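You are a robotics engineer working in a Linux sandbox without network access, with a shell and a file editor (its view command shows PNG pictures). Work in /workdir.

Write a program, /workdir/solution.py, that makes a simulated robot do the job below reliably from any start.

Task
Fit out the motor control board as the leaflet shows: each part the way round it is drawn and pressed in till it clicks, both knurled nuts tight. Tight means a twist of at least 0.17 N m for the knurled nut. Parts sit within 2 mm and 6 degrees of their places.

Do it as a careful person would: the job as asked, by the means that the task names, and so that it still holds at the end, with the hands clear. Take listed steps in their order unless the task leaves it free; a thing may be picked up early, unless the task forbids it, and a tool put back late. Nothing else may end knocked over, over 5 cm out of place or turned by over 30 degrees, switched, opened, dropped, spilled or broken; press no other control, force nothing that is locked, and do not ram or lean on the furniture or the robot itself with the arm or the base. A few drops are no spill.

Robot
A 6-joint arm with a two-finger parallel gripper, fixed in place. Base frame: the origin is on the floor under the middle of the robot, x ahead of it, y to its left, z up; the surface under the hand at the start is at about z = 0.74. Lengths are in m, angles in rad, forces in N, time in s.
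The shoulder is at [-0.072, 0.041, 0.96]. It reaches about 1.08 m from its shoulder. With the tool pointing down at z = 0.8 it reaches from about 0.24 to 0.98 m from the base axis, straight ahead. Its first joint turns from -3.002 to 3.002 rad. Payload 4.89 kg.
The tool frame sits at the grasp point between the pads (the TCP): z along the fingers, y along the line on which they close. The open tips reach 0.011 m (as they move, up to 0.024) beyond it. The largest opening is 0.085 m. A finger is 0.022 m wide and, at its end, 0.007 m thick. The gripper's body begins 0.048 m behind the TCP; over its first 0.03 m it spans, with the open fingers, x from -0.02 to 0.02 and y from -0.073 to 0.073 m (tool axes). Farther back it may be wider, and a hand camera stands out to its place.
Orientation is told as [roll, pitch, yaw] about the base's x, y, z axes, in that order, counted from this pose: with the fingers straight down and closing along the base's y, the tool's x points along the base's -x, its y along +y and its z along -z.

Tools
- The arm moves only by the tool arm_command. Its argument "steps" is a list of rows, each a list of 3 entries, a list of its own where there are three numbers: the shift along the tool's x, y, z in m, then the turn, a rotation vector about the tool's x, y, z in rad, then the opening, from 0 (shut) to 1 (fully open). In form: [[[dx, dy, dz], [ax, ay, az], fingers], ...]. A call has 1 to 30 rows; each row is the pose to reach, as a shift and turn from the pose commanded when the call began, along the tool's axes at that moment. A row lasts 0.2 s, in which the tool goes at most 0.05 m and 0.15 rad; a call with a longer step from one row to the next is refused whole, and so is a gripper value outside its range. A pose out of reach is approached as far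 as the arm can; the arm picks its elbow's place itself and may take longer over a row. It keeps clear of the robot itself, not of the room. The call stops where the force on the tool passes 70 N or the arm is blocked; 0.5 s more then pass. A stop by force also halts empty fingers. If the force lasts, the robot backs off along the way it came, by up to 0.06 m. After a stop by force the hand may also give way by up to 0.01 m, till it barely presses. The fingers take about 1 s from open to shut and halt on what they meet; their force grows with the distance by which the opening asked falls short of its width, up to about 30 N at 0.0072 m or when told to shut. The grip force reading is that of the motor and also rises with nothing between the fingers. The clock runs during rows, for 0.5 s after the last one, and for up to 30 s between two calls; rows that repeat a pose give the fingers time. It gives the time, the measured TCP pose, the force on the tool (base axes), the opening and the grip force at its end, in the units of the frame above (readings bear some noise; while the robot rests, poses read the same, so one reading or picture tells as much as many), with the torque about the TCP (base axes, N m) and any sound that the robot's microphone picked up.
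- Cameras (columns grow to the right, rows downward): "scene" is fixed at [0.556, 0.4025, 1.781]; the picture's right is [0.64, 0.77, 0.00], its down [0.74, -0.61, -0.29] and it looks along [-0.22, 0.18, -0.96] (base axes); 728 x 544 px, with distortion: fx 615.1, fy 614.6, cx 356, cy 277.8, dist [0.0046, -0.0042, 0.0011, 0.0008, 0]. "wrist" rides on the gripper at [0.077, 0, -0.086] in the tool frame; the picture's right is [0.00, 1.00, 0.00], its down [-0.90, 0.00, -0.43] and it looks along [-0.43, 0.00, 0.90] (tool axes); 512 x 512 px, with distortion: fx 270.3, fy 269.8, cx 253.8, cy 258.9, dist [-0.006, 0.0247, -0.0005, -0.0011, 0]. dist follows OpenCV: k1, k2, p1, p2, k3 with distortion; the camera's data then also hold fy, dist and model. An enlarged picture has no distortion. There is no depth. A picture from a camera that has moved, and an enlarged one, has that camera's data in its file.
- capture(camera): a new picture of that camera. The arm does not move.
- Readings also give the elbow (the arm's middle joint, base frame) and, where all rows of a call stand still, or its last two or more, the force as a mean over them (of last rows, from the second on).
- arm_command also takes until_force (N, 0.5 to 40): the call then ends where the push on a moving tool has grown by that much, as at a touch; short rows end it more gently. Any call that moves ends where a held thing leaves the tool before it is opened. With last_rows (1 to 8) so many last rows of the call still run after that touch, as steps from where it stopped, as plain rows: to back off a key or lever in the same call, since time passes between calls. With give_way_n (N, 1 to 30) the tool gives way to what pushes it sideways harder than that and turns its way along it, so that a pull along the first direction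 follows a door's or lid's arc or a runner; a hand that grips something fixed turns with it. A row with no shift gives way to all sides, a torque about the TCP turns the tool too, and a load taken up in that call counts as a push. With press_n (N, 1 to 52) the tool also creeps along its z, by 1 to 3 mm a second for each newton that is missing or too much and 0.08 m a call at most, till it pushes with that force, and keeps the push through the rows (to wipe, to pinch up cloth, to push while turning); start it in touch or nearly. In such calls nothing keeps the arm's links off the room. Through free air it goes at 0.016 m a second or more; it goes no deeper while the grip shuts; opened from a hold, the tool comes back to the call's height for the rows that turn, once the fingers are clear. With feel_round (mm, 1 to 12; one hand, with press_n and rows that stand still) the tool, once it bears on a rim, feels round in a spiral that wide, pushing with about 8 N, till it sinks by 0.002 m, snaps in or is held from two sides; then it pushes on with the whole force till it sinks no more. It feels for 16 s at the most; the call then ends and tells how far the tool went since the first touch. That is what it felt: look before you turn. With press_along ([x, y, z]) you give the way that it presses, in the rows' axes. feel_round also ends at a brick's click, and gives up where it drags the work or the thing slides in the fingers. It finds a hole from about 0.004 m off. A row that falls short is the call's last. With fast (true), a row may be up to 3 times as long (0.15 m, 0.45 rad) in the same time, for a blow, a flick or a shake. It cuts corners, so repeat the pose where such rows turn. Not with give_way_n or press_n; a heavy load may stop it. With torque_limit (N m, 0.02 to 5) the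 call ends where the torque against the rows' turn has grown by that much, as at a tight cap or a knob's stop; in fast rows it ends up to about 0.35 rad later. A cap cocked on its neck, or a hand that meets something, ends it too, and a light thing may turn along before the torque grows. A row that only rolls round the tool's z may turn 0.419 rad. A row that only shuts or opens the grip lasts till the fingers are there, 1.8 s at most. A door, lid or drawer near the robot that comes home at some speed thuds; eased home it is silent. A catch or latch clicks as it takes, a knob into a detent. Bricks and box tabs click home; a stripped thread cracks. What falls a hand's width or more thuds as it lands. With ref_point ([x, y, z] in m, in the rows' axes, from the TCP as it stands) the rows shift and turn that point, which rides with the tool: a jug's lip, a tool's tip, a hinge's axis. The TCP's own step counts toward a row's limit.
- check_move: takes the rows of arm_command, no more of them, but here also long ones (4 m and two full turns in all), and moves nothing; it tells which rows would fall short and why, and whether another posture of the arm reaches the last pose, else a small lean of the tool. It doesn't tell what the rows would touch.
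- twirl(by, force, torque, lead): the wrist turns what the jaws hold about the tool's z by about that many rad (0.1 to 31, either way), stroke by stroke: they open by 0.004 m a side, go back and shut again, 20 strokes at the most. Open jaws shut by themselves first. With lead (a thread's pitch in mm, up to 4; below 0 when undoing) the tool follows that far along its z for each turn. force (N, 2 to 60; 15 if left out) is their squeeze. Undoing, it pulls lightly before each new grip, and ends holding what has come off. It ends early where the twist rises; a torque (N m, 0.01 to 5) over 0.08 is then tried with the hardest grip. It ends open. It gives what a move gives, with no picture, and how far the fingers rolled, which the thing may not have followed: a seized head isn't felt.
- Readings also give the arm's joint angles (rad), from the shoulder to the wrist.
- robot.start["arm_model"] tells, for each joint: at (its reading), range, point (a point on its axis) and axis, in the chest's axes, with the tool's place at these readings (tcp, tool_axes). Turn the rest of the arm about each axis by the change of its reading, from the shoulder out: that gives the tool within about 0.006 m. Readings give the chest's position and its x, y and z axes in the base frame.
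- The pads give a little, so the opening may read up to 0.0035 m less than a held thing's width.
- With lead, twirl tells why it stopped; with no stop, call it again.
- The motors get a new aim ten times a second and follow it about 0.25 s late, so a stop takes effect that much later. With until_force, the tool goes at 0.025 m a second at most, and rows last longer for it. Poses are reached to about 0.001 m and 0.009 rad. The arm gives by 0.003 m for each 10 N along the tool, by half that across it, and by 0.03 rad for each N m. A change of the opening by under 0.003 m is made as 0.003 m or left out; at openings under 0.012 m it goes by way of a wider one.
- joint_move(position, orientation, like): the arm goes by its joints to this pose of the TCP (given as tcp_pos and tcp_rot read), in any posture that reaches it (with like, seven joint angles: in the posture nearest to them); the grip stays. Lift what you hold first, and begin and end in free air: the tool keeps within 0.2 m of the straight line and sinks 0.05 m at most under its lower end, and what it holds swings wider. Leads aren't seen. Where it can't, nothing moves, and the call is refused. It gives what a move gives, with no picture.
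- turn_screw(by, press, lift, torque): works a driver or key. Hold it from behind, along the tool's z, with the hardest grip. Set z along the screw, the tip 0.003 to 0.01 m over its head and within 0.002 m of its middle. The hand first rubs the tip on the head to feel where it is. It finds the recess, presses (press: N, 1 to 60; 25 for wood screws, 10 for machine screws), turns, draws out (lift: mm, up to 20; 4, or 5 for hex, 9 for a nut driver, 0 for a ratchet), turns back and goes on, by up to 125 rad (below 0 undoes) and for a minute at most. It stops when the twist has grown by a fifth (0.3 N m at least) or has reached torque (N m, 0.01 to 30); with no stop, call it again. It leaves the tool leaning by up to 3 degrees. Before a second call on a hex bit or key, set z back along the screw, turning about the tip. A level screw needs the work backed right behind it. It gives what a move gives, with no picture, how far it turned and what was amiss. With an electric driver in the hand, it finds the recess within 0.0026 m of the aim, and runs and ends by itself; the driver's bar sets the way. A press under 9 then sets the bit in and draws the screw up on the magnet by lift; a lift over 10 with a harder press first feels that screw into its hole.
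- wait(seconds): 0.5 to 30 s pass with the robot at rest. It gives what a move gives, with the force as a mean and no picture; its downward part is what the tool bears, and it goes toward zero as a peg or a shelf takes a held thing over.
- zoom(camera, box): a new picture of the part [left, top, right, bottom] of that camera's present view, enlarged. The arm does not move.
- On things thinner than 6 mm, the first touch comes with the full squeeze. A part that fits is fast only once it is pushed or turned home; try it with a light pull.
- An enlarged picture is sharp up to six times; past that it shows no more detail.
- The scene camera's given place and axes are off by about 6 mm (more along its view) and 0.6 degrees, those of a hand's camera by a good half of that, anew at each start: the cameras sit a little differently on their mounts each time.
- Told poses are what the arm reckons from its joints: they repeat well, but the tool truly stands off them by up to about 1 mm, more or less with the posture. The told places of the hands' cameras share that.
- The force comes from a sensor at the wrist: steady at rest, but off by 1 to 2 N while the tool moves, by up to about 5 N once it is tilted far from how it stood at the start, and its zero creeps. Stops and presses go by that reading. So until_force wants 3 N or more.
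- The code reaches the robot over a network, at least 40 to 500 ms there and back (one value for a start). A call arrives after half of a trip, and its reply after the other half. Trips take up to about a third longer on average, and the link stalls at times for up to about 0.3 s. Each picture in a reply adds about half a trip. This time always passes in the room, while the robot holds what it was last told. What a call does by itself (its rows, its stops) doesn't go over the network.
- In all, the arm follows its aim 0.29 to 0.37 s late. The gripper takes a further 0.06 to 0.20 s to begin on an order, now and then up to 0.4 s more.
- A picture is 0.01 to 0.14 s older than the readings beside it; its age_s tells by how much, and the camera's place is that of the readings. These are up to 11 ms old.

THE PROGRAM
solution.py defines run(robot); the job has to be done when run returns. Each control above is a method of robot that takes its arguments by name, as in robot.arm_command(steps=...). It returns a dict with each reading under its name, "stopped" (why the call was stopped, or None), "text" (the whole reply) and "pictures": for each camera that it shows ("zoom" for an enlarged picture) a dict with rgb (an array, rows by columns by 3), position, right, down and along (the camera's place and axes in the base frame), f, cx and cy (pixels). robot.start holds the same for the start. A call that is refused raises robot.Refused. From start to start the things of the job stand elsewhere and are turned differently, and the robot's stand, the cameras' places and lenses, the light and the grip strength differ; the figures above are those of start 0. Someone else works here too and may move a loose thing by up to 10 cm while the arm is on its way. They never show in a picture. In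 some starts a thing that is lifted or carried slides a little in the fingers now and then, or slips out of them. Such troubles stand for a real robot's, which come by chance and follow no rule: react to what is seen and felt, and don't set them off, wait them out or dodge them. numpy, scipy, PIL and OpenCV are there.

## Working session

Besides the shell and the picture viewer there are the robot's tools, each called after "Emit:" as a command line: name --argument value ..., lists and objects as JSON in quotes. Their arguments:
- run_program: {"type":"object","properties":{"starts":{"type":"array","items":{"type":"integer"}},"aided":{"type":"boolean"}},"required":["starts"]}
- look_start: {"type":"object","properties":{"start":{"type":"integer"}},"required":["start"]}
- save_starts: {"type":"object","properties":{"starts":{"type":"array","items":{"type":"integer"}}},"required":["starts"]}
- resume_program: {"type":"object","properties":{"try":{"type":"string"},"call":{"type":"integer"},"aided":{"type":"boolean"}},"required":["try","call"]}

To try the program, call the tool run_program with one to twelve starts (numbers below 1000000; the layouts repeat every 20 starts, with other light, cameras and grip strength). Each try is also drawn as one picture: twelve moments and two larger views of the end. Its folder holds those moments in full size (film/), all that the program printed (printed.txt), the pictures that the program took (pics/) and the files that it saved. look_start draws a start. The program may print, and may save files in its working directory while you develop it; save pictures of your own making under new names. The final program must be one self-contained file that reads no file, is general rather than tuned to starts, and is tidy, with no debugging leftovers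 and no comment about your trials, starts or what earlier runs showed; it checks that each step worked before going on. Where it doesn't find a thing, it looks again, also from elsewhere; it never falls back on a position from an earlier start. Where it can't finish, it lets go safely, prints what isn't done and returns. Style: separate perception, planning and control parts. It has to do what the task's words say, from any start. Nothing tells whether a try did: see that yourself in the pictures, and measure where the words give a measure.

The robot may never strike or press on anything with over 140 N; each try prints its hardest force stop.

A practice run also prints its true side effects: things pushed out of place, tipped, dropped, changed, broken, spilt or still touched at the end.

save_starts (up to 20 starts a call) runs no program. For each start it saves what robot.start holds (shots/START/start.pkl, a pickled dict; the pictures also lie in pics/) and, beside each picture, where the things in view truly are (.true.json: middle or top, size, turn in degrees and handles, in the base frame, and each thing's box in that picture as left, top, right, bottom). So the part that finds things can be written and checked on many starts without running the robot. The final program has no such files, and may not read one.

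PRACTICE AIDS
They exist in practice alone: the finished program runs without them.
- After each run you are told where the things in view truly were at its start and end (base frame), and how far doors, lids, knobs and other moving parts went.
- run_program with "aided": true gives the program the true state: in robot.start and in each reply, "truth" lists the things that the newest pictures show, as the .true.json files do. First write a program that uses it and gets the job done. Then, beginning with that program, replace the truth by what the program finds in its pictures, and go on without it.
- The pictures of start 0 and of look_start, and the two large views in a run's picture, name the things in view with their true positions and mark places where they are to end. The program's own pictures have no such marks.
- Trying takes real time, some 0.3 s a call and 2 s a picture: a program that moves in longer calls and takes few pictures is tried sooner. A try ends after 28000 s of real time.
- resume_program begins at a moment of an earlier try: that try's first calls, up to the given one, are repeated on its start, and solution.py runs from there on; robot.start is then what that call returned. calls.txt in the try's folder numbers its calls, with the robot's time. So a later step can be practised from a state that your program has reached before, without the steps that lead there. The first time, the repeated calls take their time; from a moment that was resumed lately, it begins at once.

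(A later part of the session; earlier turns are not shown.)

```bash
cd /workdir/dev; ls -la; wc -l p*.py; cat mk.sh; cat p0_head.py p1_shapes.py
```

```text
total 27656
drwxr-xr-x 2 agent agent     4096 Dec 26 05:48 .
drwxr-xr-x 7 agent agent     4096 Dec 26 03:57 ..
-rw-r--r-- 1 agent agent      112 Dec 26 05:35 base.txt
-rw-r--r-- 1 agent agent     6282 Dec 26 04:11 board.pkl
-rw-r--r-- 1 agent agent     5846 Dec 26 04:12 board2.pkl
-rw-r--r-- 1 agent agent    38926 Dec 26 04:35 boot0.pkl
-rw-r--r-- 1 agent agent    38926 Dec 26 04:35 boot1.pkl
-rw-r--r-- 1 agent agent     3476 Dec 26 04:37 cal.pkl
-rw-r--r-- 1 agent agent      507 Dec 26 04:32 d.py
-rw-r--r-- 1 agent agent     2316 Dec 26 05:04 dbg.py
-rw-r--r-- 1 agent agent     1055 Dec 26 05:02 e.py
-rw-r--r-- 1 agent agent     1671 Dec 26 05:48 embed.py
-rw-r--r-- 1 agent agent   124618 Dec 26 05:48 embedded.pkl
-rw-r--r-- 1 agent agent      880 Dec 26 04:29 fake.py
-rw-r--r-- 1 agent agent     1335 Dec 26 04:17 he.pkl
-rw-r--r-- 1 agent agent  4551712 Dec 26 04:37 lab.pkl
-rwxr-xr-x 1 agent agent       86 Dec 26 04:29 mk.sh
-rw-r--r-- 1 agent agent     2036 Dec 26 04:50 p0_head.py
-rw-r--r-- 1 agent agent     3938 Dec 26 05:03 p1_shapes.py
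-rw-r--r-- 1 agent agent    12278 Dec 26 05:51 p2_models.py
-rw-r--r-- 1 agent agent     4492 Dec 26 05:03 p3_colour.py
-rw-r--r-- 1 agent agent    13002 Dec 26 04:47 p3_fit.py
-rw-r--r-- 1 agent agent     1934 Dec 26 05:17 p4_cal.py
-rw-r--r-- 1 agent agent     8019 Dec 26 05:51 p4_map.py
-rw-r--r-- 1 agent agent     6947 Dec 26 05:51 p4_search.py
-rw-r--r-- 1 agent agent    14397 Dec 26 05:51 p5_space.py
-rw-r--r-- 1 agent agent    10199 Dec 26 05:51 p6_grasp.py
-rw-r--r-- 1 agent agent     6045 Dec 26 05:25 p7_arm.py
-rw-r--r-- 1 agent agent     8418 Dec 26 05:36 p8_survey.py
-rw-r--r-- 1 agent agent     6237 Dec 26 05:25 p9_hand.py
-rw-r--r-- 1 agent agent   203707 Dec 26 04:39 pal.pkl
-rw-r--r-- 1 agent agent 22960806 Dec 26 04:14 parts.pkl
-rw-r--r-- 1 agent agent    69095 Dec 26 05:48 st.py
-rw-r--r-- 1 agent agent     2715 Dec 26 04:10 t_board.py
-rw-r--r-- 1 agent agent     1014 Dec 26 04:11 t_board2.py
-rw-r--r-- 1 agent agent     1876 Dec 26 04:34 t_boot.py
-rw-r--r-- 1 agent agent      993 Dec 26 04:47 t_cal.py
-rw-r--r-- 1 agent agent     1180 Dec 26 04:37 t_col.py
-rw-r--r-- 1 agent agent      133 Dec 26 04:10 t_colour0.py
-rw-r--r-- 1 agent agent     2463 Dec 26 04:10 t_dev.py
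-rw-r--r-- 1 agent agent     1508 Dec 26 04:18 t_f.py
-rw-r--r-- 1 agent agent      880 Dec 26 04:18 t_f2.py
-rw-r--r-- 1 agent agent     1431 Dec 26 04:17 t_he.py
-rw-r--r-- 1 agent agent     3326 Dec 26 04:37 t_lab.py
-rw-r--r-- 1 agent agent       36 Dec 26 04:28 t_leaf.py
-rw-r--r-- 1 agent agent      676 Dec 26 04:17 t_m.py
-rw-r--r-- 1 agent agent     2284 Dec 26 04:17 t_m2.py
-rw-r--r-- 1 agent agent     3038 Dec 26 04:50 t_map.py
-rw-r--r-- 1 agent agent     2527 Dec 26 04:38 t_pal.py
-rw-r--r-- 1 agent agent     4854 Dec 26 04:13 t_parts.py
-rw-r--r-- 1 agent agent     1882 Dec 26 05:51 t_plan.py
-rw-r--r-- 1 agent agent      595 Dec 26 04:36 t_sc.py
-rw-r--r-- 1 agent agent     1128 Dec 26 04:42 t_search.py
-rw-r--r-- 1 agent agent     1641 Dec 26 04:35 t_tune.py
-rw-r--r-- 1 agent agent      204 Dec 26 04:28 t_world.py
-rw-r--r-- 1 agent agent     2482 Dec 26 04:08 u.py
-rw-r--r-- 1 agent agent      615 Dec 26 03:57 x1.py
-rw-r--r-- 1 agent agent     1260 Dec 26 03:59 x2.py
-rw-r--r-- 1 agent agent      767 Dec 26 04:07 x3.py
-rw-r--r-- 1 agent agent     2592 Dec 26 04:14 x4.py
-rw-r--r-- 1 agent agent     2961 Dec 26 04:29 x5.py
-rw-r--r-- 1 agent agent      502 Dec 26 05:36 x6.py
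-rw-r--r-- 1 agent agent     3859 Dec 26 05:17 x7.py
-rw-r--r-- 1 agent agent     2282 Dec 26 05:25 x8.py
-rw-r--r-- 1 agent agent     3836 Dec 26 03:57 x_base.py
   83 p0_head.py
   88 p1_shapes.py
  247 p2_models.py
   74 p3_colour.py
  268 p3_fit.py
   42 p4_cal.py
  158 p4_map.py
  128 p4_search.py
  270 p5_space.py
  199 p6_grasp.py
  142 p7_arm.py
  163 p8_survey.py
  137 p9_hand.py
 1999 total
#!/bin/bash
cd /workdir/dev; for f in "$@"; do cat $f.py; done > /workdir/solution.py
"""Fit out the motor control board as its leaflet shows.

The file has five parts: geometry helpers, shape models, perception, planning and control.
Lengths are in metres, except in the model tables, which are in millimetres.
"""
import itertools
from contextlib import suppress
from dataclasses import dataclass, field
from functools import cache, cached_property

import cv2
import numpy as np
from scipy import ndimage
from scipy.optimize import least_squares
from scipy.spatial.transform import Rotation

MM = 1e-3
DEG = np.pi / 180
EX, EY, EZ = np.eye(3)
DOWN = np.diag([-1.0, 1.0, -1.0])
TABLE_HEIGHT = 0.74


# ======================================================================================
# Geometry helpers. A pose is a 4 x 4 matrix.
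# ======================================================================================

def unit(v):
    v = np.asarray(v, float)
    return v / np.maximum(np.linalg.norm(v, axis=-1, keepdims=True), 1e-12)


def rot(vector):
    return cv2.Rodrigues(np.asarray(vector, float).reshape(3, 1))[0]


def rotvec(R):
    return Rotation.from_matrix(R).as_rotvec()


def pose(R=None, p=(0, 0, 0)):
    T = np.eye(4)
    if R is not None:
        T[:3, :3] = R
    T[:3, 3] = p
    return T


def inv(T):
    return pose(T[:3, :3].T, -T[:3, :3].T @ T[:3, 3])


def apply(T, points):
    return np.asarray(points) @ T[:3, :3].T + T[:3, 3]


def shifted(T, by):
    return pose(T[:3, :3], T[:3, 3] + by)


def flat_pose(p, yaw):
    return pose(rot(EZ * yaw), p)


def yaw_of(T):
    return np.arctan2(T[1, 0], T[0, 0])


def angle_between(A, B):
    return np.arccos(np.clip((np.sum(A[:3, :3] * B[:3, :3]) - 1) / 2, -1, 1))


def distance_between(A, B):
    return np.linalg.norm(A[:3, 3] - B[:3, 3])


def turn_onto(a, b):
    """The smallest rotation that takes direction a onto direction b."""
    axis = np.cross(a, b)
    if np.linalg.norm(axis) < 1e-9:
        axis = np.cross(a, EX if abs(a[0]) < 0.9 else EY)
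    return rot(unit(axis) * np.arccos(np.clip(unit(a) @ unit(b), -1, 1)))


# ======================================================================================
# Shape models. Every shape is a list of flat four-cornered faces with a material each.
# ======================================================================================

(WOOD, MAT, WHITE, BLACK, GREEN, ORANGE, PURPLE, BLUE, NAVY, RED, YELLOW, GOLD, METAL,
 PCB, CLOTH, PAD, SKY, CARD, SILVER, MIRROR) = range(20)


@dataclass
class Solid:
    faces: list
    bounds: np.ndarray = None


def prism(outline, z0, z1, material, bevel=0.0, taper=0.0):
    """A convex outline (anticlockwise) drawn out from z0 to z1; taper draws its foot in."""
    outline = np.asarray(outline, float)
    n = len(outline)
    top = np.c_[outline, np.full(n, z1)]
    foot = np.c_[outline - taper * np.sign(outline - outline.mean(0)), np.full(n, z0)]
    quads = [(foot[i], foot[(i + 1) % n], top[(i + 1) % n], top[i]) for i in range(n)]
    for i in range(n // 2 - 1):
        strip = [i, i + 1, n - 2 - i, n - 1 - i]
        quads += [top[strip], foot[strip[::-1]]]
    return Solid([(np.array(q), material, bevel) for q in quads], np.array([[*outline.min(0), z0], top.max(0)]))


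def rectangle(x, y, lx, ly):
    return np.array([x, y]) + np.array([[-1, -1], [1, -1], [1, 1], [-1, 1]]) * [lx / 2, ly / 2]


def rounded(x, y, lx, ly, radius, steps=3):
    turns = [np.linspace(k + 2, k + 3, steps + 1) * np.pi / 2 for k in range(4)]
    centres = rectangle(x, y, lx - 2 * radius, ly - 2 * radius)
    return np.vstack([c + radius * np.c_[np.cos(a), np.sin(a)] for c, a in zip(centres, turns)])


def circle(x, y, diameter, n=16):
    a = np.arange(n) * 2 * np.pi / n
    return np.c_[x + diameter / 2 * np.cos(a), y + diameter / 2 * np.sin(a)]


def block(x, y, lx, ly, z0, z1, material, bevel=0.0, taper=0.0):
    return prism(rectangle(x, y, lx, ly), z0, z1, material, bevel, taper)


def decal(outline, z, material):
    """A flat patch of colour on a face that looks up."""
    faces = prism(outline, z, z + 0.06, material).faces
    return Solid(faces[len(outline)::2])


def tube(outer, inner, z0, z1, material, chamfer=None, lining=None):
    """A wall between two outlines with as many corners; chamfer is (the mouth's outline, depth)."""
    mouth, depth = chamfer or (inner, 0.0)
    rings = [(outer, z0), (outer, z1), (mouth, z1), (inner, z1 - depth), (inner, z0), (outer, z0)]
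    rings = [np.c_[o, np.full(len(o), z)] for o, z in rings]
    faces = []
    for k, (a, b) in enumerate(zip(rings, rings[1:])):
        if k != 2 or chamfer:
            kind = lining if k == 3 and lining is not None else material
            faces += [(np.array([a[i - 1], a[i], b[i], b[i - 1]]), kind, 0.0) for i in range(len(a))]
    return Solid(faces, np.array([rings[0].min(0), rings[1].max(0)]))


def socket(x, y, lx, ly, z0, z1, material, wall=1.8, rim=0.8):
    slot = rectangle(x, y, lx - 2 * wall, ly - 2 * wall)
    mouth = rectangle(x, y, lx - 2 * rim, ly - 2 * rim)
    return tube(rectangle(x, y, lx, ly), slot, z0, z1, material, (mouth, 1.5))


class Shape:
    """The faces of some solids as arrays, in metres."""

    def __init__(self, solids):
        faces = [face for solid in solids for face in solid.faces]
        self.quads = np.array([face[0] for face in faces]) * MM
        self.material = np.array([face[1] for face in faces])
        self.bevel = np.array([face[2] for face in faces]) * MM
        q = self.quads
        self.normal = unit(np.cross(q[:, 2] - q[:, 0], q[:, 3] - q[:, 1]))
        self.boxes = np.reshape([s.bounds for s in solids if s.bounds is not None], (-1, 2, 3)) * MM
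        self.corners = np.unique(q.reshape(-1, 3), axis=0)
        self.low, self.high = self.corners.min(0), self.corners.max(0)
        self.middle = (self.low + self.high) / 2
        self.radius = np.linalg.norm(self.corners - self.middle, axis=1).max()
        self.area = np.mean((self.high - self.low) * np.roll(self.high - self.low, 1))
```

```bash
cd /workdir/dev; cat p2_models.py
```

```text
def unbounded(solid):
    return Solid(solid.faces)


def unseen(solid):
    return Solid([], solid.bounds)


def pin_row(count, span, y):
    pins = [unbounded(block(x, y, 0.64, 0.64, -6, 0, GOLD)) for x in np.linspace(-span / 2, span / 2, count)]
    return pins + [unseen(block(0, y, span + 0.64, 0.64, -6, 0, GOLD))]


def plug_in_card(count, rows, length, width, colour, sink_colour):
    """Two pin headers under a small circuit board that carries a heat sink."""
    solids = [block(0, 0, length, width, 2.5, 4.1, colour, 0.2), unseen(block(1.5, 0, 12, 12, 4.1, 15.9, sink_colour)),
              unbounded(block(1.5, 0, 12, 12, 4.1, 6.9, sink_colour))]
    solids += [unbounded(block(1.5, (i - 2) * 2.68, 12, 1.28, 6.9, 15.9, sink_colour)) for i in range(5)]
    for y in (-rows / 2, rows / 2):
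        solids += [block(0, y, length, 2.5, 0, 2.5, BLACK)] + pin_row(count, length - 2.4, y)
    return solids


def driver_solids():
    return plug_in_card(8, 12.7, 20.25, 15.25, PURPLE, BLUE) + [block(-7.6, 0, 4.8, 8, 4.1, 8.45, WHITE, 0.4)]


def processor_solids():
    return plug_in_card(17, 15.2, 43.75, 17.9, NAVY, METAL) + [
        block(-17.9, 0, 9.7, 8.4, 4.1, 7.8, METAL, 0.7), block(15.4, 0, 4.9, 4.9, 4.1, 5.9, BLACK)]


def terminal_solids():
    solids = [block(0, 0, 21, 12.9, 0, 15, GREEN, 0.5), block(0, 4.26, 20.9, 4.35, 15, 19, ORANGE, 0.5),
              block(0, 0, 18, 6.4, -5.75, 0, GREEN), block(0, 0, 18, 6.4, -7, -5.75, GREEN, taper=0.7)]
    return solids + [decal(circle((i - 1.5) * 5, -1.9, 3.5, 8), 15, METAL) for i in range(4)]


def radio_solids():
    return pin_row(8, 17.8, 0) + [block(0, 0, 21.9, 2.4, 0, 3, BLACK), block(0, 1.93, 21.9, 1.62, 3, 29.9, RED, 0.2),
                                  block(0, -0.7, 16, 3.64, 5.8, 21.9, METAL, 0.4)]


def relay_solids():
    blades = [block(x, y, 6.2, 0.8, -7.4, 0, GOLD) for x in (-5, 5) for y in (-8, 8)]
    return blades + [block(0, 0, 25.9, 25.8, 0, 23.8, BLACK, 0.8), decal(rectangle(0, -8.5, 22.3, 5.2), 23.8, WHITE)]


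def fuse_solids(colour):
    blades = [block(x, 0, 5.3, 0.7, -6.5, 0, METAL) for x in (-4.6, 4.6)]
    return blades + [block(0, 0, 18.9, 4.5, 0, 11, colour, 0.4), block(0, 0, 18.9, 5.6, 11, 13, colour, 0.4)]


def bridge_solids():
    solids = [prism(rounded(0, 0, 41.4, 41.4, 3), 0, 4, ORANGE), prism(rounded(0, 0, 40.2, 40.2, 2.8), 4, 16, BLACK)]
    around = (np.arange(16) + 8.5) * np.pi / 8
    for side in (-1, 1):
        end = rounded(side * 70, 0, 16, 18, 7)
        inboard = side * end[:, 0] < 70
        end[inboard] = rounded(side * 70, 0, 16, 18, 0.05)[inboard]
        hole = np.c_[side * 70 + 3.6 * np.cos(around), 3.6 * np.sin(around)]
        solids += [block(side * 41.35, 0, 41.3, 18, 0, 4, ORANGE), tube(end, hole, 0, 4, ORANGE)]
    return solids


def nut_solids():
    solids = [tube(circle(0, 0, d, 24), circle(0, 0, 7.5, 24), *z, MIRROR) for d, z in ((24.1, (4, 14)), (13.4, (0, 4)))]
    return [Solid([(q, m if np.ptp(q[:, 2]) else SILVER, bevel) for q, m, bevel in s.faces], s.bounds) for s in solids]


PCB_TOP, SOCKET_HEIGHT, MAT_TOP = 14.0, 8.7, 8.0
SEAT, SHOULDER, POST_TOP = PCB_TOP + SOCKET_HEIGHT, PCB_TOP + 32.2, PCB_TOP + 50
COLUMNS = (-68, -36, -4, 28)
POSTS = ((-90, 6), (50, 6))
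FUSE_PADS = ((YELLOW, -8), (SKY, 19), (RED, 46))
FUSE_HOLDERS, RADIO_HOLDER = ((-79.5, -68), (-22, -68), (35.5, -68)), (55, 67)


def sockets(x, y, length, width, rows, z, material, turned=False):
    """One socket, or two that lie the given distance apart."""
    places = [(x + d, y, width, length) if turned else (x, y + d, length, width) for d in {-rows / 2, rows / 2}]
    return [socket(*place, z, z + SOCKET_HEIGHT, material, 1.86, 0.86) for place in places]


def board_solids():
    z = PCB_TOP
    solids = [prism(rounded(0, 0, 210, 140, 7), 0, 8, BLACK), block(0, 0, 196, 124, z - 1.6, z, PCB)]
    solids += sockets(-56, -38, 46.7, 5.1, 15.2, z, BLACK) + sockets(8, -38, 23.1, 5.1, 0, z, BLACK)
    solids += sockets(72, -41, 20.45, 5.1, 16, z, BLACK)
    marks = [(-84, -38, 3.7, 8.1, WHITE), (8, -46, 16.2, 4.2, WHITE), (72, -58.5, 24.2, 4.2, WHITE)]
    for x in COLUMNS:
        solids += sockets(x, 6, 23.1, 5.1, 12.7, z, BLACK) + sockets(x, 44, 22.3, 10.7, 0, z, GREEN)
        marks += [(x - 14.7, 6, 3.7, 8.1, WHITE), (x, 53.5, 21.1, 3, ORANGE)]
    for colour, y in FUSE_PADS:
        solids += sockets(78, y, 18.6, 5.1, 0, z, BLACK)
        marks.append((78, y, 26.1, 14.2, colour))
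    solids += [decal(rectangle(*mark[:4]), z, mark[4]) for mark in marks]
    for post in POSTS:
        solids += [prism(circle(*post, 9, 12), z, SHOULDER, GOLD), prism(circle(*post, 6, 12), SHOULDER, POST_TOP, METAL)]
    solids += [prism(circle(x, y, 4.7, 8), z, z + 1, METAL) for x in (-93, 93) for y in (-57, 57)]
    return solids + [prism(circle(x, -54, 8, 12), z, z + 10.6, BLACK) for x in (28, 40)]


def mat_solids():
    return [block(0, 0, 240, 220, 0, MAT_TOP, MAT), decal(rectangle(0, -103, 90, 9), MAT_TOP, WHITE)]


def left_mat_solids():
    solids = mat_solids() + sockets(-45, 68.4, 46.7, 5.1, 15.2, MAT_TOP, WHITE)
    for i in range(4):
        solids += sockets(56 * i - 84, 4.4, 22.3, 10.7, 0, MAT_TOP, WHITE, i == 2)
        solids += sockets(56 * i - 84, -62, 23.1, 5.1, 12.7, MAT_TOP, WHITE, i == 1)
    return solids + sockets(*RADIO_HOLDER, 23.1, 5.1, 0, MAT_TOP, WHITE)


def right_mat_solids():
    solids = mat_solids() + sockets(-78, -5, 20.45, 5.1, 16, MAT_TOP, WHITE, True)
    for place in FUSE_HOLDERS:
        solids += sockets(*place, 18.6, 5.1, 0, MAT_TOP, WHITE)
    return solids + [block(x, 66, 6, 24, MAT_TOP, MAT_TOP + 7, WHITE) for x in (-45, 45)]


def leaflet_solids():
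    """A card folded like a tent; its front foot runs along x through the origin."""
    def at(x, up, side):
        return x, 138 + side * 138 * (1 - up), 265 * up

    xs, ups = np.linspace(-210, 210, 7), np.linspace(0, 1, 6)
    quads = [[at(a, c, -1), at(b, c, -1), at(b, d, -1), at(a, d, -1)]
             for a, b in zip(xs, xs[1:]) for c, d in zip(ups, ups[1:])]
    quads += [[at(210 * s, c, -s), at(210 * s, c, s), at(210 * s, d, s), at(210 * s, d, -s)]
              for s in (-1, 1) for c, d in zip(ups, 0.999 * ups[1:])]
    return [Solid([(np.array(quad), CARD, 0.0) for quad in quads])]


def finger_tip(gap):
    """How far the finger tips reach beyond the TCP at this opening."""
    return np.sqrt(0.0575 ** 2 - (gap / 2 - 0.0057) ** 2) - 0.0333


@cache
def pads_shape(gap):
    """The two finger pads as they look, in the tool's frame."""
    middle = finger_tip(gap) / MM - 18.2
    outline = rounded(0, middle, 22, 37.4, 4.7)
    outline[:8] = rounded(0, middle, 22, 37.4, 0.05)[:8]
    solids = []
    for side in (-1, 1):
        for near, far, material in ((0, 1.55, BLACK), (1.55, 6.6, PAD)):
            layer = prism(outline, *sorted(side * (gap / MM / 2 + d) for d in (near, far)), material)
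            solids.append(Solid([(q[:, [0, 2, 1]] * [1, -1, 1], m, bevel) for q, m, bevel in layer.faces]))
    return Shape(solids)


@dataclass
class Grip:
    """A block of a part (mm) that the jaws can squeeze along one of the part's axes."""
    axis: int
    low: tuple
    high: tuple
    cost: float = 0.0
    spin: float = 0.0


@dataclass(eq=False)
class Kind:
    """rests: the ways in which it can be set down, as (direction of down, turns left till upright).

    twins: turns after which it is the same again. disguises: turns about its core after which it only
    looks much the same. lean: how far the hand may lean while fitting it. telltale: colours that give it away.
    """
    name: str
    shape: Shape
    telltale: tuple = ()
    grips: tuple = ()
    rests: tuple = (((0, 0, -1), 0),)
    twins: tuple = (np.eye(4),)
    lean: float = 25 * DEG
    core: tuple = (0, 0, 0)
    disguises: tuple = (rot(EZ * np.pi),)


def all_round(low, high, top=None):
    return Grip(0, low, high), Grip(1, low, high), Grip(2, (*low[:2], top[0]), (*high[:2], top[1]), 3)


def card_kind(name, solids, telltale, length, width):
    side = np.arctan2(width / 2 - 6, 11.8)
    grips = (Grip(1, (-4.5, -6, 4.1), (7.5, 6, 15.9)), Grip(0, (-4.5, -6, 4.1), (7.5, 6, 15.9), 0.6),
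             Grip(0, (length[0], -width / 2, 1), (length[1], width / 2, 4.1), 0.3),
             Grip(1, (length[0], -width / 2, 0), (length[1], width / 2, 4.1), 0.8),
             Grip(2, (-4.5, -6, -6), (7.5, 6, 15.9), 3))
    rests = (((0, 0, -1), 0), *(((0, s * np.cos(side), np.sin(side)), 1) for s in (-1, 1)), ((0, 0, 1), 2))
    return Kind(name, Shape(solids), telltale, grips, rests)


HALF_TURN = (np.eye(4), pose(rot(EZ * np.pi)))
CUBE_TURNS = [A @ B @ C for A in (np.eye(3), rot(EZ * np.pi / 2)) for B in (np.roll(np.eye(3), k, 0) for k in range(3))
              for C in (np.eye(3), rot(EX * np.pi), rot(EY * np.pi), rot(EZ * np.pi))]
BLOCK_RESTS = (((0, 0, -1), 0), ((0, -1, 0), 1), ((0, 1, 0), 1), ((-1, 0, 0), 1), ((1, 0, 0), 1))

DRIVER = card_kind("motor driver", driver_solids(), (PURPLE, BLUE), (-10.15, 10.15), 15.3)
PROCESSOR = card_kind("processor card", processor_solids(), (NAVY,), (-22.75, 21.9), 17.9)
TERMINAL = Kind("terminal block", Shape(terminal_solids()), (GREEN,),
                all_round((-10.5, -6.5, 0), (10.5, 6.5, 15), (-7, 19)), BLOCK_RESTS, core=EZ * 7.5 * MM, disguises=CUBE_TURNS[1:4])
RELAY = Kind("relay", Shape(relay_solids()), (BLACK,), all_round((-13, -13, 0), (13, 13, 24), (-7.5, 24)), BLOCK_RESTS,
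             core=EZ * 11.9 * MM, disguises=CUBE_TURNS[1:])
RADIO = Kind("radio card", Shape(radio_solids()), (RED,),
             (Grip(1, (-8, -2.5, 5.8), (8, 2.7, 22)), Grip(0, (-11, 1, 3), (11, 2.7, 30), 1),
              Grip(0, (-11, -1.2, 0), (11, 1.2, 3), 2)),
             (((0, -1, -0.15), 1), ((0, 1, 0), 1)), lean=60 * DEG)
FUSES = [Kind(f"{name} fuse", Shape(fuse_solids(colour)), (colour,),
              (Grip(0, (-9.45, -2.3, 0), (9.45, 2.3, 13)), Grip(1, (-9.45, -2.85, 7), (9.45, 2.85, 13), 0.3),
               Grip(1, (-7.2, -0.35, -6.5), (7.2, 0.35, 0), 2), Grip(2, (-7.2, -0.6, -6.5), (7.2, 0.6, 13), 3)),
              (((0, -1, -0.05), 1), ((0, 1, -0.05), 1), ((0, 0, 1), 2)), HALF_TURN, 60 * DEG,
              EZ * 6.5 * MM, (rot(EX * np.pi),))
         for name, (colour, _) in zip(("yellow", "blue", "red"), FUSE_PADS)]
BRIDGE = Kind("fan bridge", Shape(bridge_solids()), (ORANGE, BLACK),
              (Grip(1, (-17, -20, 4), (17, 20, 16)), Grip(0, (-20, -17, 4), (20, 17, 16), 0.5)),
              BLOCK_RESTS[:3], HALF_TURN, disguises=())
NUT = Kind("knurled nut", Shape(nut_solids()), (SILVER,),
           tuple(Grip(1, (-3, -12, 4), (3, 12, 14), spin=a * DEG) for a in range(0, 180, 30)),
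           (BLOCK_RESTS[0], *BLOCK_RESTS[3:]), tuple(pose(rot(EZ * a * DEG)) for a in range(0, 360, 45)), lean=1 * DEG,
           core=EZ * 9 * MM, disguises=(rot(EX * np.pi),))
BOARD = Kind("board", Shape(board_solids()), (PCB, BLACK))
MATS = [Kind(f"{side} mat", Shape(solids), (MAT,), disguises=[rot(EZ * k * np.pi / 2) for k in (1, 2, 3)])
        for side, solids in (("left", left_mat_solids()), ("right", right_mat_solids()))]
LEAFLET = Kind("leaflet", Shape(leaflet_solids()), disguises=())
LEAFLET_FOOT = Shape([decal(rectangle(0, 0, 520, 56), 0, WOOD), decal(rectangle(0, 20, 420, 40), 1, CARD)])

# The leaflet's steps in their order: each part with its place on the board. The models above
# are built the way round in which the leaflet draws them.
STEPS = [[(kind, pose(p=np.array(place) * MM)) for kind, place in step] for step in (
    [(DRIVER, (x, 6, SEAT)) for x in COLUMNS],
    [(TERMINAL, (x, 44, SEAT)) for x in COLUMNS],
    [(RADIO, (8, -38, SEAT)), (PROCESSOR, (-56, -38, SEAT))],
    [(kind, (78, y, SEAT)) for kind, (_, y) in zip(FUSES, FUSE_PADS)] + [(RELAY, (72, -41, SEAT))],
    [(BRIDGE, (-20, 6, SHOULDER))],
    [(NUT, (*post, SHOULDER + 4)) for post in POSTS])]
PLACES = [place for step in STEPS for place in step]
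PART_KINDS = list(dict.fromkeys(kind for kind, _ in PLACES))

# The holders in which the parts that cannot stand by themselves may be stood for a new grip.
HOLDERS = {kind: [(mat, pose(p=np.array([*place, MAT_TOP + SOCKET_HEIGHT]) * MM)) for place in places]
           for kinds, mat, places in (([RADIO], MATS[0], [RADIO_HOLDER]), (FUSES, MATS[1], FUSE_HOLDERS)) for kind in kinds}
```

```bash
cd /workdir/dev; cat p3_colour.py p3_fit.py p4_cal.py
```

```text
# ======================================================================================
# Perception: colours, cameras, and fitting the models to pictures.
# ======================================================================================

# How each material looks from shade to glare, once the picture is balanced on the table's wood.
PALETTE = {
    WOOD: ((95, 85, 68), (136, 121, 96), (161, 143, 114), (184, 165, 133)),
    MAT: ((62, 74, 67), (89, 105, 96), (108, 126, 116), (126, 146, 133)),
    WHITE: ((58, 60, 57), (92, 93, 88), (149, 150, 144), (175, 176, 170), (208, 209, 203)),
    BLACK: ((10, 17, 14), (16, 16, 16), (25, 25, 26), (38, 34, 29), (40, 41, 42), (60, 61, 62)),
    GREEN: ((7, 39, 15), (21, 58, 31), (42, 97, 56), (50, 120, 66), (67, 145, 86), (80, 145, 95)),
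    ORANGE: ((96, 55, 27), (152, 83, 30), (160, 108, 72), (180, 107, 58), (198, 110, 48)),
    PURPLE: ((48, 33, 55), (59, 31, 73), (93, 46, 117), (99, 66, 117), (109, 62, 132)),
    BLUE: ((7, 21, 46), (33, 53, 76), (20, 50, 95), (35, 80, 141), (52, 112, 185), (71, 139, 212)),
    NAVY: ((19, 37, 76), (22, 33, 57), (30, 50, 100), (42, 65, 119), (63, 76, 114)),
    RED: ((83, 35, 31), (100, 18, 16), (146, 24, 22), (163, 49, 49), (179, 86, 83)),
    YELLOW: ((99, 86, 27), (162, 137, 11), (189, 174, 91), (193, 165, 43), (200, 185, 57)),
    GOLD: ((30, 32, 14), (55, 50, 18), (80, 56, 22), (110, 88, 35), (147, 120, 55), (210, 185, 110)),
    METAL: ((40, 40, 37), (72, 78, 73), (105, 92, 80), (111, 114, 114), (150, 151, 150), (190, 192, 190),
            (240, 240, 238)),
    PCB: ((8, 42, 24), (14, 65, 39), (38, 93, 63), (48, 89, 65), (68, 100, 79), (100, 122, 105), (173, 184, 169)),
    CLOTH: ((16, 45, 45), (22, 70, 72), (40, 94, 95), (54, 102, 104)),
    PAD: ((28, 28, 27), (62, 62, 57), (86, 88, 88)),
    SKY: ((32, 73, 142), (36, 48, 79), (55, 97, 175), (87, 115, 179), (140, 155, 190)),
    CARD: ((91, 93, 90), (130, 132, 128), (168, 170, 165)),
    SILVER: ((125, 127, 130), (150, 156, 164), (175, 173, 172), (205, 205, 203), (245, 245, 243)),
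    MIRROR: ((60, 72, 65), (85, 100, 92), (110, 122, 116), (92, 84, 72), (130, 120, 104), (150, 150, 150)),
}
CHROMA_BINS, LIGHT_BINS = 65, 14


def colour_cell(rgb):
    """The number of a colour's cell in a grid of red to green, blue to green and brightness."""
    r, g, b = np.moveaxis(np.log(np.maximum(rgb, 0) + 12), -1, 0)
    i, j = (np.clip(np.arcsinh(4 * (c - g)) * 12 + 32.5, 0, CHROMA_BINS - 1).astype(np.int32) for c in (r, b))
    return (i * CHROMA_BINS + j) * LIGHT_BINS + np.clip(((r + g + b) / 3 - 2.5) * 4.4, 0, LIGHT_BINS - 1).astype(np.int32)


def colour_table():
    """For each cell and material, how likely the material is to show that colour."""
    chroma = np.sinh((np.arange(CHROMA_BINS) - 32) / 12) / 4
    light = (np.arange(LIGHT_BINS) + 0.5) / 4.4 + 2.5
    red, blue, light = (a.ravel() for a in np.meshgrid(chroma, chroma, light, indexing="ij"))
    table = np.zeros((len(red), len(PALETTE)), np.float32)
    for material, colours in PALETTE.items():
        for r, g, b in np.log(np.array(colours) + 12.0):
            level, saturation = (r + g + b) / 3, np.hypot(r - g, b - g)
            width = 0.015 + 1.5 / np.exp(level) + (0 if material in (WOOD, MAT) else 0.01 + 0.1 * saturation)
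            far = ((red - r + g) ** 2 + (blue - b + g) ** 2) / width ** 2 + ((light - level) / 0.25) ** 2
            table[:, material] += (1 + far / 6) ** -4.5 / width ** 2 / len(colours)
    return table + 0.003


LIKELIHOOD = colour_table()
ANY_COLOUR = LIKELIHOOD[:, :SILVER].mean(1)
SHARE = LIKELIHOOD / (LIKELIHOOD + ANY_COLOUR[:, None])


def material_share(colours, material):
    """From 0 to 1: how well the colours go with the material."""
    return SHARE[colour_cell(colours), material]


def balance(pictures):
    """Channel gains that give the table's wood, the commonest colour in the pictures, its usual look."""
    colours = np.concatenate([cv2.blur(rgb, (3, 3))[::3, ::3].reshape(-1, 3) for rgb in pictures]).astype(float)
    colours = colours[(colours.min(1) > 35) & (colours.max(1) < 250)]
    chroma = np.log(colours[:, ::2] / colours[:, 1:2])
    counts, reds, blues = np.histogram2d(*chroma.T, bins=40, range=((0.0, 0.32), (-0.45, -0.1)))
    i, j = np.unravel_index(ndimage.gaussian_filter(counts, 1.5).argmax(), counts.shape)
    wood = np.median(colours[np.hypot(*(chroma - [reds[i], blues[j]]).T) < 0.04], 0)
    return (np.array([164, 146, 116]) / wood).astype(np.float32)

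class View:
    """A picture without distortion and the pose of the camera that took it.

    hand and known list (shape, pose) of the robot's hand and of the things that are expected in it.
    """

    def __init__(self, rgb, camera, f, cx, cy, hand=(), known=()):
        self.rgb, self.camera = rgb, camera
        self.f, self.centre = f, np.array([cx, cy], float)
        self.eye = camera[:3, 3]
        self.size = np.array(rgb.shape[1::-1])
        self.hand, self.known = list(hand), list(known)
        self._crops = {}

    def amid(self, known):
        return View(self.rgb, self.camera, self.f, *self.centre, self.hand, known)

    def to_camera(self, points):
        return (np.asarray(points) - self.eye) @ self.camera[:3, :3]

    def project(self, points):
        c = self.to_camera(points)
        return c[..., :2] / np.maximum(c[..., 2:], 1e-3) * self.f + self.centre

    def ray(self, pixels):
        xy = (np.asarray(pixels, float) - self.centre) / self.f
        return unit(np.concatenate([xy, np.ones_like(xy[..., :1])], -1) @ self.camera[:3, :3].T)

    def on_plane(self, pixels, z):
        ray = self.ray(pixels)
        return self.eye + ray * (z - self.eye[2]) / ray[..., 2:]

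    def shows(self, points, margin=0):
        uv = self.project(points)
        return np.all((uv >= margin) & (uv <= self.size - 1 - margin), -1) & (self.to_camera(points)[..., 2] > 0.02)

    def sample(self, uv):
        uv = np.asarray(uv, np.float32)
        return cv2.remap(self.rgb, uv[..., 0], uv[..., 1], cv2.INTER_LINEAR, borderMode=cv2.BORDER_REPLICATE)

    def around(self, point, radius, pixel):
        """The part round a point, with pixels no finer than the given length there."""
        for (centre, size, fineness), crop in self._crops.items():
            if fineness == pixel and np.linalg.norm(point - centre) + radius <= size:
                return crop
        radius += 3 * MM
        scale = self.f / max(self.to_camera(point)[2], 0.02)
        middle = self.project(point)
        reach = radius * scale * np.sqrt(1 + np.minimum(((middle - self.centre) / self.f) ** 2, 2))
        low = np.clip(np.floor(middle - reach), 0, self.size - 8).astype(int)
        high = np.clip(np.ceil(middle + reach), low + 8, self.size).astype(int)
        rgb = self.rgb[low[1]:high[1], low[0]:high[0]]
        k = min(1.0, max(1 / (pixel * scale), 4 / min(rgb.shape[:2])))
        if k < 1:
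            rgb = cv2.resize(rgb, None, fx=k, fy=k, interpolation=cv2.INTER_AREA)
        crop = View(rgb, self.camera, self.f * k, *((self.centre - low + 0.5) * k - 0.5), self.hand, self.known)
        self._crops[tuple(point), radius, pixel] = crop
        return crop

    @cached_property
    def backdrop(self):
        """The inverse depth and the material that are expected at each pixel; the hand counts as -1."""
        depth = np.zeros(self.rgb.shape[:2], np.float32)
        material = np.full(depth.shape, WOOD)
        for n, (shape, T) in enumerate(self.known + self.hand):
            ids = render(shape, T, self, depth)
            material[ids >= 0] = shape.material[ids[ids >= 0]] if n < len(self.known) else -1
        return np.where(material < 0, depth, depth / (1 + 2 * MM * depth)), material

    @cached_property
    def cells(self):
        return colour_cell(self.rgb)

    @cached_property
    def background(self):
        """How likely each pixel's colour is if nothing but the backdrop is there."""
        depth, material = self.backdrop
        likely = 0.25 * ANY_COLOUR[self.cells]
        blur = np.clip(0.7 * MM * self.f * np.median(depth), 1.0, 4.0)
        for m in np.unique(material):
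            near = cv2.GaussianBlur((material == m).astype(np.float32), (0, 0), blur)
            likely += 0.75 * np.minimum(3 * near, 1) * LIKELIHOOD[self.cells, m if m >= 0 else BLACK]
        return likely

    def evidence(self, material, where=...):
        """The log odds for a material against the backdrop, at all pixels or at some."""
        return np.log(0.1 + 0.9 * LIKELIHOOD[self.cells[where], material] / self.background[where]).clip(None, 3)


def render(shape, T, view, depth=None):
    """The number of the face seen at each pixel, or -1; the inverse depths are brought up to date."""
    if depth is None:
        depth = view.backdrop[0].copy()
    ids = np.full(depth.shape, -1, np.int16)
    C = inv(view.camera) @ T
    quads = apply(C, shape.quads)
    normal = shape.normal @ C[:3, :3].T
    offset = np.sum(normal * quads[:, 0], 1)
    uv = quads[..., :2] / np.maximum(quads[..., 2:], 1e-3) * view.f + view.centre
    low = np.maximum(np.ceil(uv.min(1) - 0.5), 0).astype(int)
    high = np.minimum(np.floor(uv.max(1) + 1.5), view.size).astype(int)
    drawn = np.flatnonzero((offset < -1e-5) & np.all(high > low, 1) & (quads[..., 2].min(1) > 0.005))
    plane = (normal[drawn] / offset[drawn, None]).astype(np.float32)
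    outlines = np.round((uv[drawn] - low[drawn, None]) * 16).astype(np.int32)
    xs = ((np.arange(view.size[0]) - view.centre[0]) / view.f).astype(np.float32)
    ys = ((np.arange(view.size[1]) - view.centre[1]) / view.f).astype(np.float32)[:, None]
    nearest = (1 / quads[drawn, :, 2].min(1)).astype(np.float32)
    for i, (x0, y0), (x1, y1), (a, b, c), outline, limit in zip(
            drawn, low[drawn].tolist(), high[drawn].tolist(), plane, outlines, nearest):
        w = np.minimum(a * xs[x0:x1] + (b * ys[y0:y1] + c), limit)
        inside = cv2.fillConvexPoly(np.zeros(w.shape, np.uint8), outline, 1, 8, 4).view(bool)
        patch = depth[y0:y1, x0:x1]
        inside &= w > patch
        np.copyto(patch, w, where=inside)
        ids[y0:y1, x0:x1][inside] = i
    return ids


LINE = np.arange(-7.0, 7.5)


class Edges:
    """Points on a posed shape's visible edges, and how edge-like the picture is across each."""

    def __init__(self, shape, T, view, spacing=3.0):
        self.view = view
        self.ids = render(shape, T, view)
        self._place_points(shape, T, spacing)
        if len(self.points):
            self._read_lines()

    def _place_points(self, shape, T, spacing):
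        view = self.view
        faces = np.flatnonzero(np.bincount(self.ids.ravel() + 1)[1:])
        quads = apply(T, shape.quads[faces])
        start, step = quads.reshape(-1, 3), (np.roll(quads, -1, 1) - quads).reshape(-1, 3)
        length = np.linalg.norm(view.project(start + step) - view.project(start), axis=1)
        count = np.where(length > 1.5, np.clip(np.round(length / spacing), 1, 60), 0).astype(int)
        edge = np.repeat(np.arange(len(count)), count)
        share = (np.arange(len(edge)) - np.repeat(np.cumsum(count) - count, count) + 0.5) / count[edge]
        face, along = faces[edge // 4], unit(step[edge])
        points = start[edge] + share[:, None] * step[edge]
        uv = view.project(points)
        across = unit(view.project(points + 1e-4 * along) - uv)[:, ::-1] * [-1, 1]
        own, other = (self._at(self.ids, uv + side * 1.3 * across) for side in (-1, 1))
        alike = (other >= 0) & (shape.material[other] == shape.material[face])
        alike &= np.sum(shape.normal[other] * shape.normal[face], 1) > 0.85
        keep = (own == face) & (other != face) & ~alike & view.shows(points, 3)
        keep &= (other >= 0) | (self._at(view.backdrop[0], uv + 2.5 * across) * view.to_camera(points)[:, 2] < 1.002)

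        normal = shape.normal[face] @ T[:3, :3].T
        corner = normal + np.cross(along, normal)
        sight = unit(points - view.eye)
        crease = np.sum((corner - normal) * sight, 1) < -0.1
        outward = np.where(crease[:, None], corner / np.sqrt(2), unit(np.cross(sight, along)))
        points = points + shape.bevel[face, None] * (outward - corner)

        self.points, self.across = points[keep], across[keep]
        self.inner = shape.material[face[keep]]
        self.outer = np.where(other >= 0, shape.material[other], -1)[keep]
        self.weight = (length[edge] / count[edge] / spacing).clip(0, 1)[keep] * np.where(crease & (other >= 0), 0.5, 1)[keep]

    def _at(self, image, uv):
        x, y = np.clip(np.round(uv), 0, self.view.size - 1).astype(int).T
        return image[y, x]

    def _read_lines(self):
        self.uv = self.view.project(self.points)
        steps = np.arange(LINE[0] - 2, LINE[-1] + 2.5)
        colours = self.view.sample(self.uv[:, None] + steps[:, None] * self.across[:, None])
        change = np.linalg.norm(colours[:, 3:-1] - colours[:, 1:-3], axis=2)
        change /= colours.mean((1, 2))[:, None] + 40
        fit = 0.15 + material_share(colours[:, :-4], self.inner[:, None])
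        beyond = material_share(colours[:, 4:], np.where(self.outer < 0, self.inner, self.outer)[:, None])
        fit *= 0.3 + np.where(self.outer[:, None] < 0, 1 - 0.7 * beyond, beyond)
        peak = ndimage.maximum_filter1d(change, 5, axis=1)
        self.strength = fit * (change / (peak + 1e-6)) ** 3 * peak ** 2 / (peak ** 2 + 0.14 ** 2)

    def pull(self, moved, width):
        """Where each point's edge seems to lie across its line, and how far that can be trusted."""
        w = self.strength * np.exp(-0.5 * ((LINE - moved[:, None]) / width) ** 2)
        total = w.sum(1)
        return w @ LINE / (total + 1e-9) - moved, self.weight * total / (total + 0.25)

    def slopes(self, pivot):
        """Change of each point's place across its line with a shift and a turn about the pivot."""
        c = self.view.to_camera(self.points)
        toward = np.c_[self.across, -np.sum(self.across * c[:, :2], 1) / c[:, 2]] * (self.view.f / c[:, 2:])
        toward = toward @ self.view.camera[:3, :3].T
        return np.c_[toward, np.cross(self.points - pivot, toward)]

    def support(self):
        """The share of the edges that the picture bears out."""
        if not len(self.points):
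            return 0.0
        near = self.strength[:, np.abs(LINE) <= 1].max(1)
        return float(np.sum(self.weight * np.minimum(near / 0.4, 1)) / self.weight.sum())


@dataclass
class Fit:
    T: np.ndarray
    slips: np.ndarray
    information: np.ndarray = None
    score: float = 0.0
    edges: float = 0.0
    colour: float = 0.0
    shown: float = 0.0


def refine(shape, T, views, pixels, prior=None, slack=0.3 * MM, slips=None):
    """Pulls a shape's edges onto those of the views, from coarse pixels to fine ones.

    prior is a pose and the 6 x 6 information on shifts and turns from it. Each view may
    slip a little (slack), since the arm's told poses are not exact.
    """
    T = T.copy()
    n = 6 + 3 * len(views)
    slips = np.zeros((len(views), 3)) if slips is None else slips.copy()
    damping = np.r_[[1 / (8 * MM) ** 2] * 3, [1 / 0.4 ** 2] * 3, np.zeros(n - 6)]
    H = np.eye(n)
    for pixel in pixels:
        pivot = apply(T, shape.middle)
        lines = []
        for k, view in enumerate(views):
            edges = Edges(shape, shifted(T, slips[k]), view.around(pivot, shape.radius + 9 * pixel, pixel))
            if len(edges.points) > 4:
                J = np.zeros((len(edges.points), n))
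                J[:, :6] = edges.slopes(pivot)
                J[:, 6 + 3 * k:9 + 3 * k] = J[:, :3]
                lines.append((edges, J))
        base, pull = np.zeros((n, n)), np.zeros(n)
        base[6:, 6:] = np.eye(n - 6) / slack ** 2
        pull[6:] = -slips.ravel() / slack ** 2
        if prior is not None:
            base[:6, :6] = prior[1]
            pull[:6] = prior[1] @ np.r_[apply(prior[0], shape.middle) - pivot, rotvec(prior[0][:3, :3] @ T[:3, :3].T)]
        x = np.zeros(n)
        for width in (3.0, 3.0, 2.0, 2.0, 1.3, 1.3):
            H, g = base + np.diag(damping), pull - base @ x
            for edges, J in lines:
                offset, weight = edges.pull(J @ x, width)
                weight = weight * 60 / (60 + weight.sum()) * 2
                H += (J * weight[:, None]).T @ J
                g += J.T @ (weight * offset) * (1 + 0.8 / width ** 2)
            x += np.linalg.solve(H, g)
        turn = rot(x[3:6])
        T = pose(turn @ T[:3, :3], pivot + x[:3] + turn @ (T[:3, 3] - pivot))
        slips += x[6:].reshape(-1, 3)
    return Fit(T, slips, np.linalg.inv(np.linalg.inv(H)[:6, :6]))


def appraise(shape, fit, views, pixel):
    """Fills in how well the views bear out a fit: by its edges, by its colours, and both as a score."""
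    rows = []
    for view, slip in zip(views, fit.slips):
        middle = apply(fit.T, shape.middle)
        crop = view.around(middle, shape.radius + 9 * pixel, pixel)
        edges = Edges(shape, shifted(fit.T, slip), crop)
        drawn = edges.ids >= 0
        area = (crop.to_camera(middle)[2] / crop.f) ** 2 / shape.area
        odds = crop.evidence(shape.material[edges.ids[drawn]], drawn).sum()
        rows.append((drawn.sum() * area, odds * area, edges.support() * drawn.sum() * area))
    shown, odds, support = np.mean(rows, 0)
    fit.shown, fit.colour, fit.edges = shown, odds / (shown + 1e-3), support / (shown + 1e-3)
    fit.score = odds + 4 * fit.edges
    return fit


def stiffness(shift, turn, frame=np.eye(4)):
    """Information of a pose that is known to these standard deviations along and about a frame's axes."""
    axes = np.kron(np.eye(2), frame[:3, :3])
    return axes / np.r_[np.broadcast_to(shift, 3), np.broadcast_to(turn, 3)] ** 2 @ axes.T


def calibrate(mount, board, board_views, pad_views, gap):
    """The hand camera's true mount and the board's true pose.

    The views carry the told camera poses. The board, seen from several sides, shows how the camera is
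    turned; the finger pads show where it sits.
    """
    seen = []
    for view in board_views:
        fit = refine(BOARD.shape, board, [view], np.array([3, 2, 1.5, 1, 0.6, 0.5, 0.3, 0.2]) * MM, slack=1e-6)
        seen.append((view.camera @ inv(mount), inv(view.camera) @ fit.T))
    pads, middle = pads_shape(gap), finger_tip(gap) * EZ - 18 * MM * EZ

    def unpack(x):
        return mount @ pose(rot(x[3:6]), x[:3]), pose(rot(x[9:]) @ board[:3, :3], board[:3, 3] + x[6:9])

    def misfit(x):
        camera, placed = unpack(x)
        terms = [x[:3] / (5 * MM), x[3:6] / 0.008, placed[2, :2] / 0.001]
        for tool, relative in seen:
            error = inv(placed) @ tool @ camera @ relative
            terms += [error[:3, 3] / (0.5 * MM), rotvec(error[:3, :3]) / 0.002]
        if anchor is not None:
            terms.append((apply(camera, anchor) - middle) / (0.1 * MM))
        return np.concatenate(terms)

    x, anchor = np.zeros(12), None
    for _ in range(3):
        x = least_squares(misfit, x, x_scale=1e-3, loss="soft_l1", f_scale=2).x
        camera, placed = unpack(x)
        views = [View(v.rgb, camera, v.f, *v.centre) for v in pad_views]
        fit = refine(pads, np.eye(4), views, np.array([1, 0.6, 0.4, 0.25, 0.15, 0.12]) * MM,
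                     (np.eye(4), stiffness(10 * MM, 0.001)), slack=1e-6)
        anchor = apply(inv(camera) @ fit.T, middle)
    return camera, placed
```

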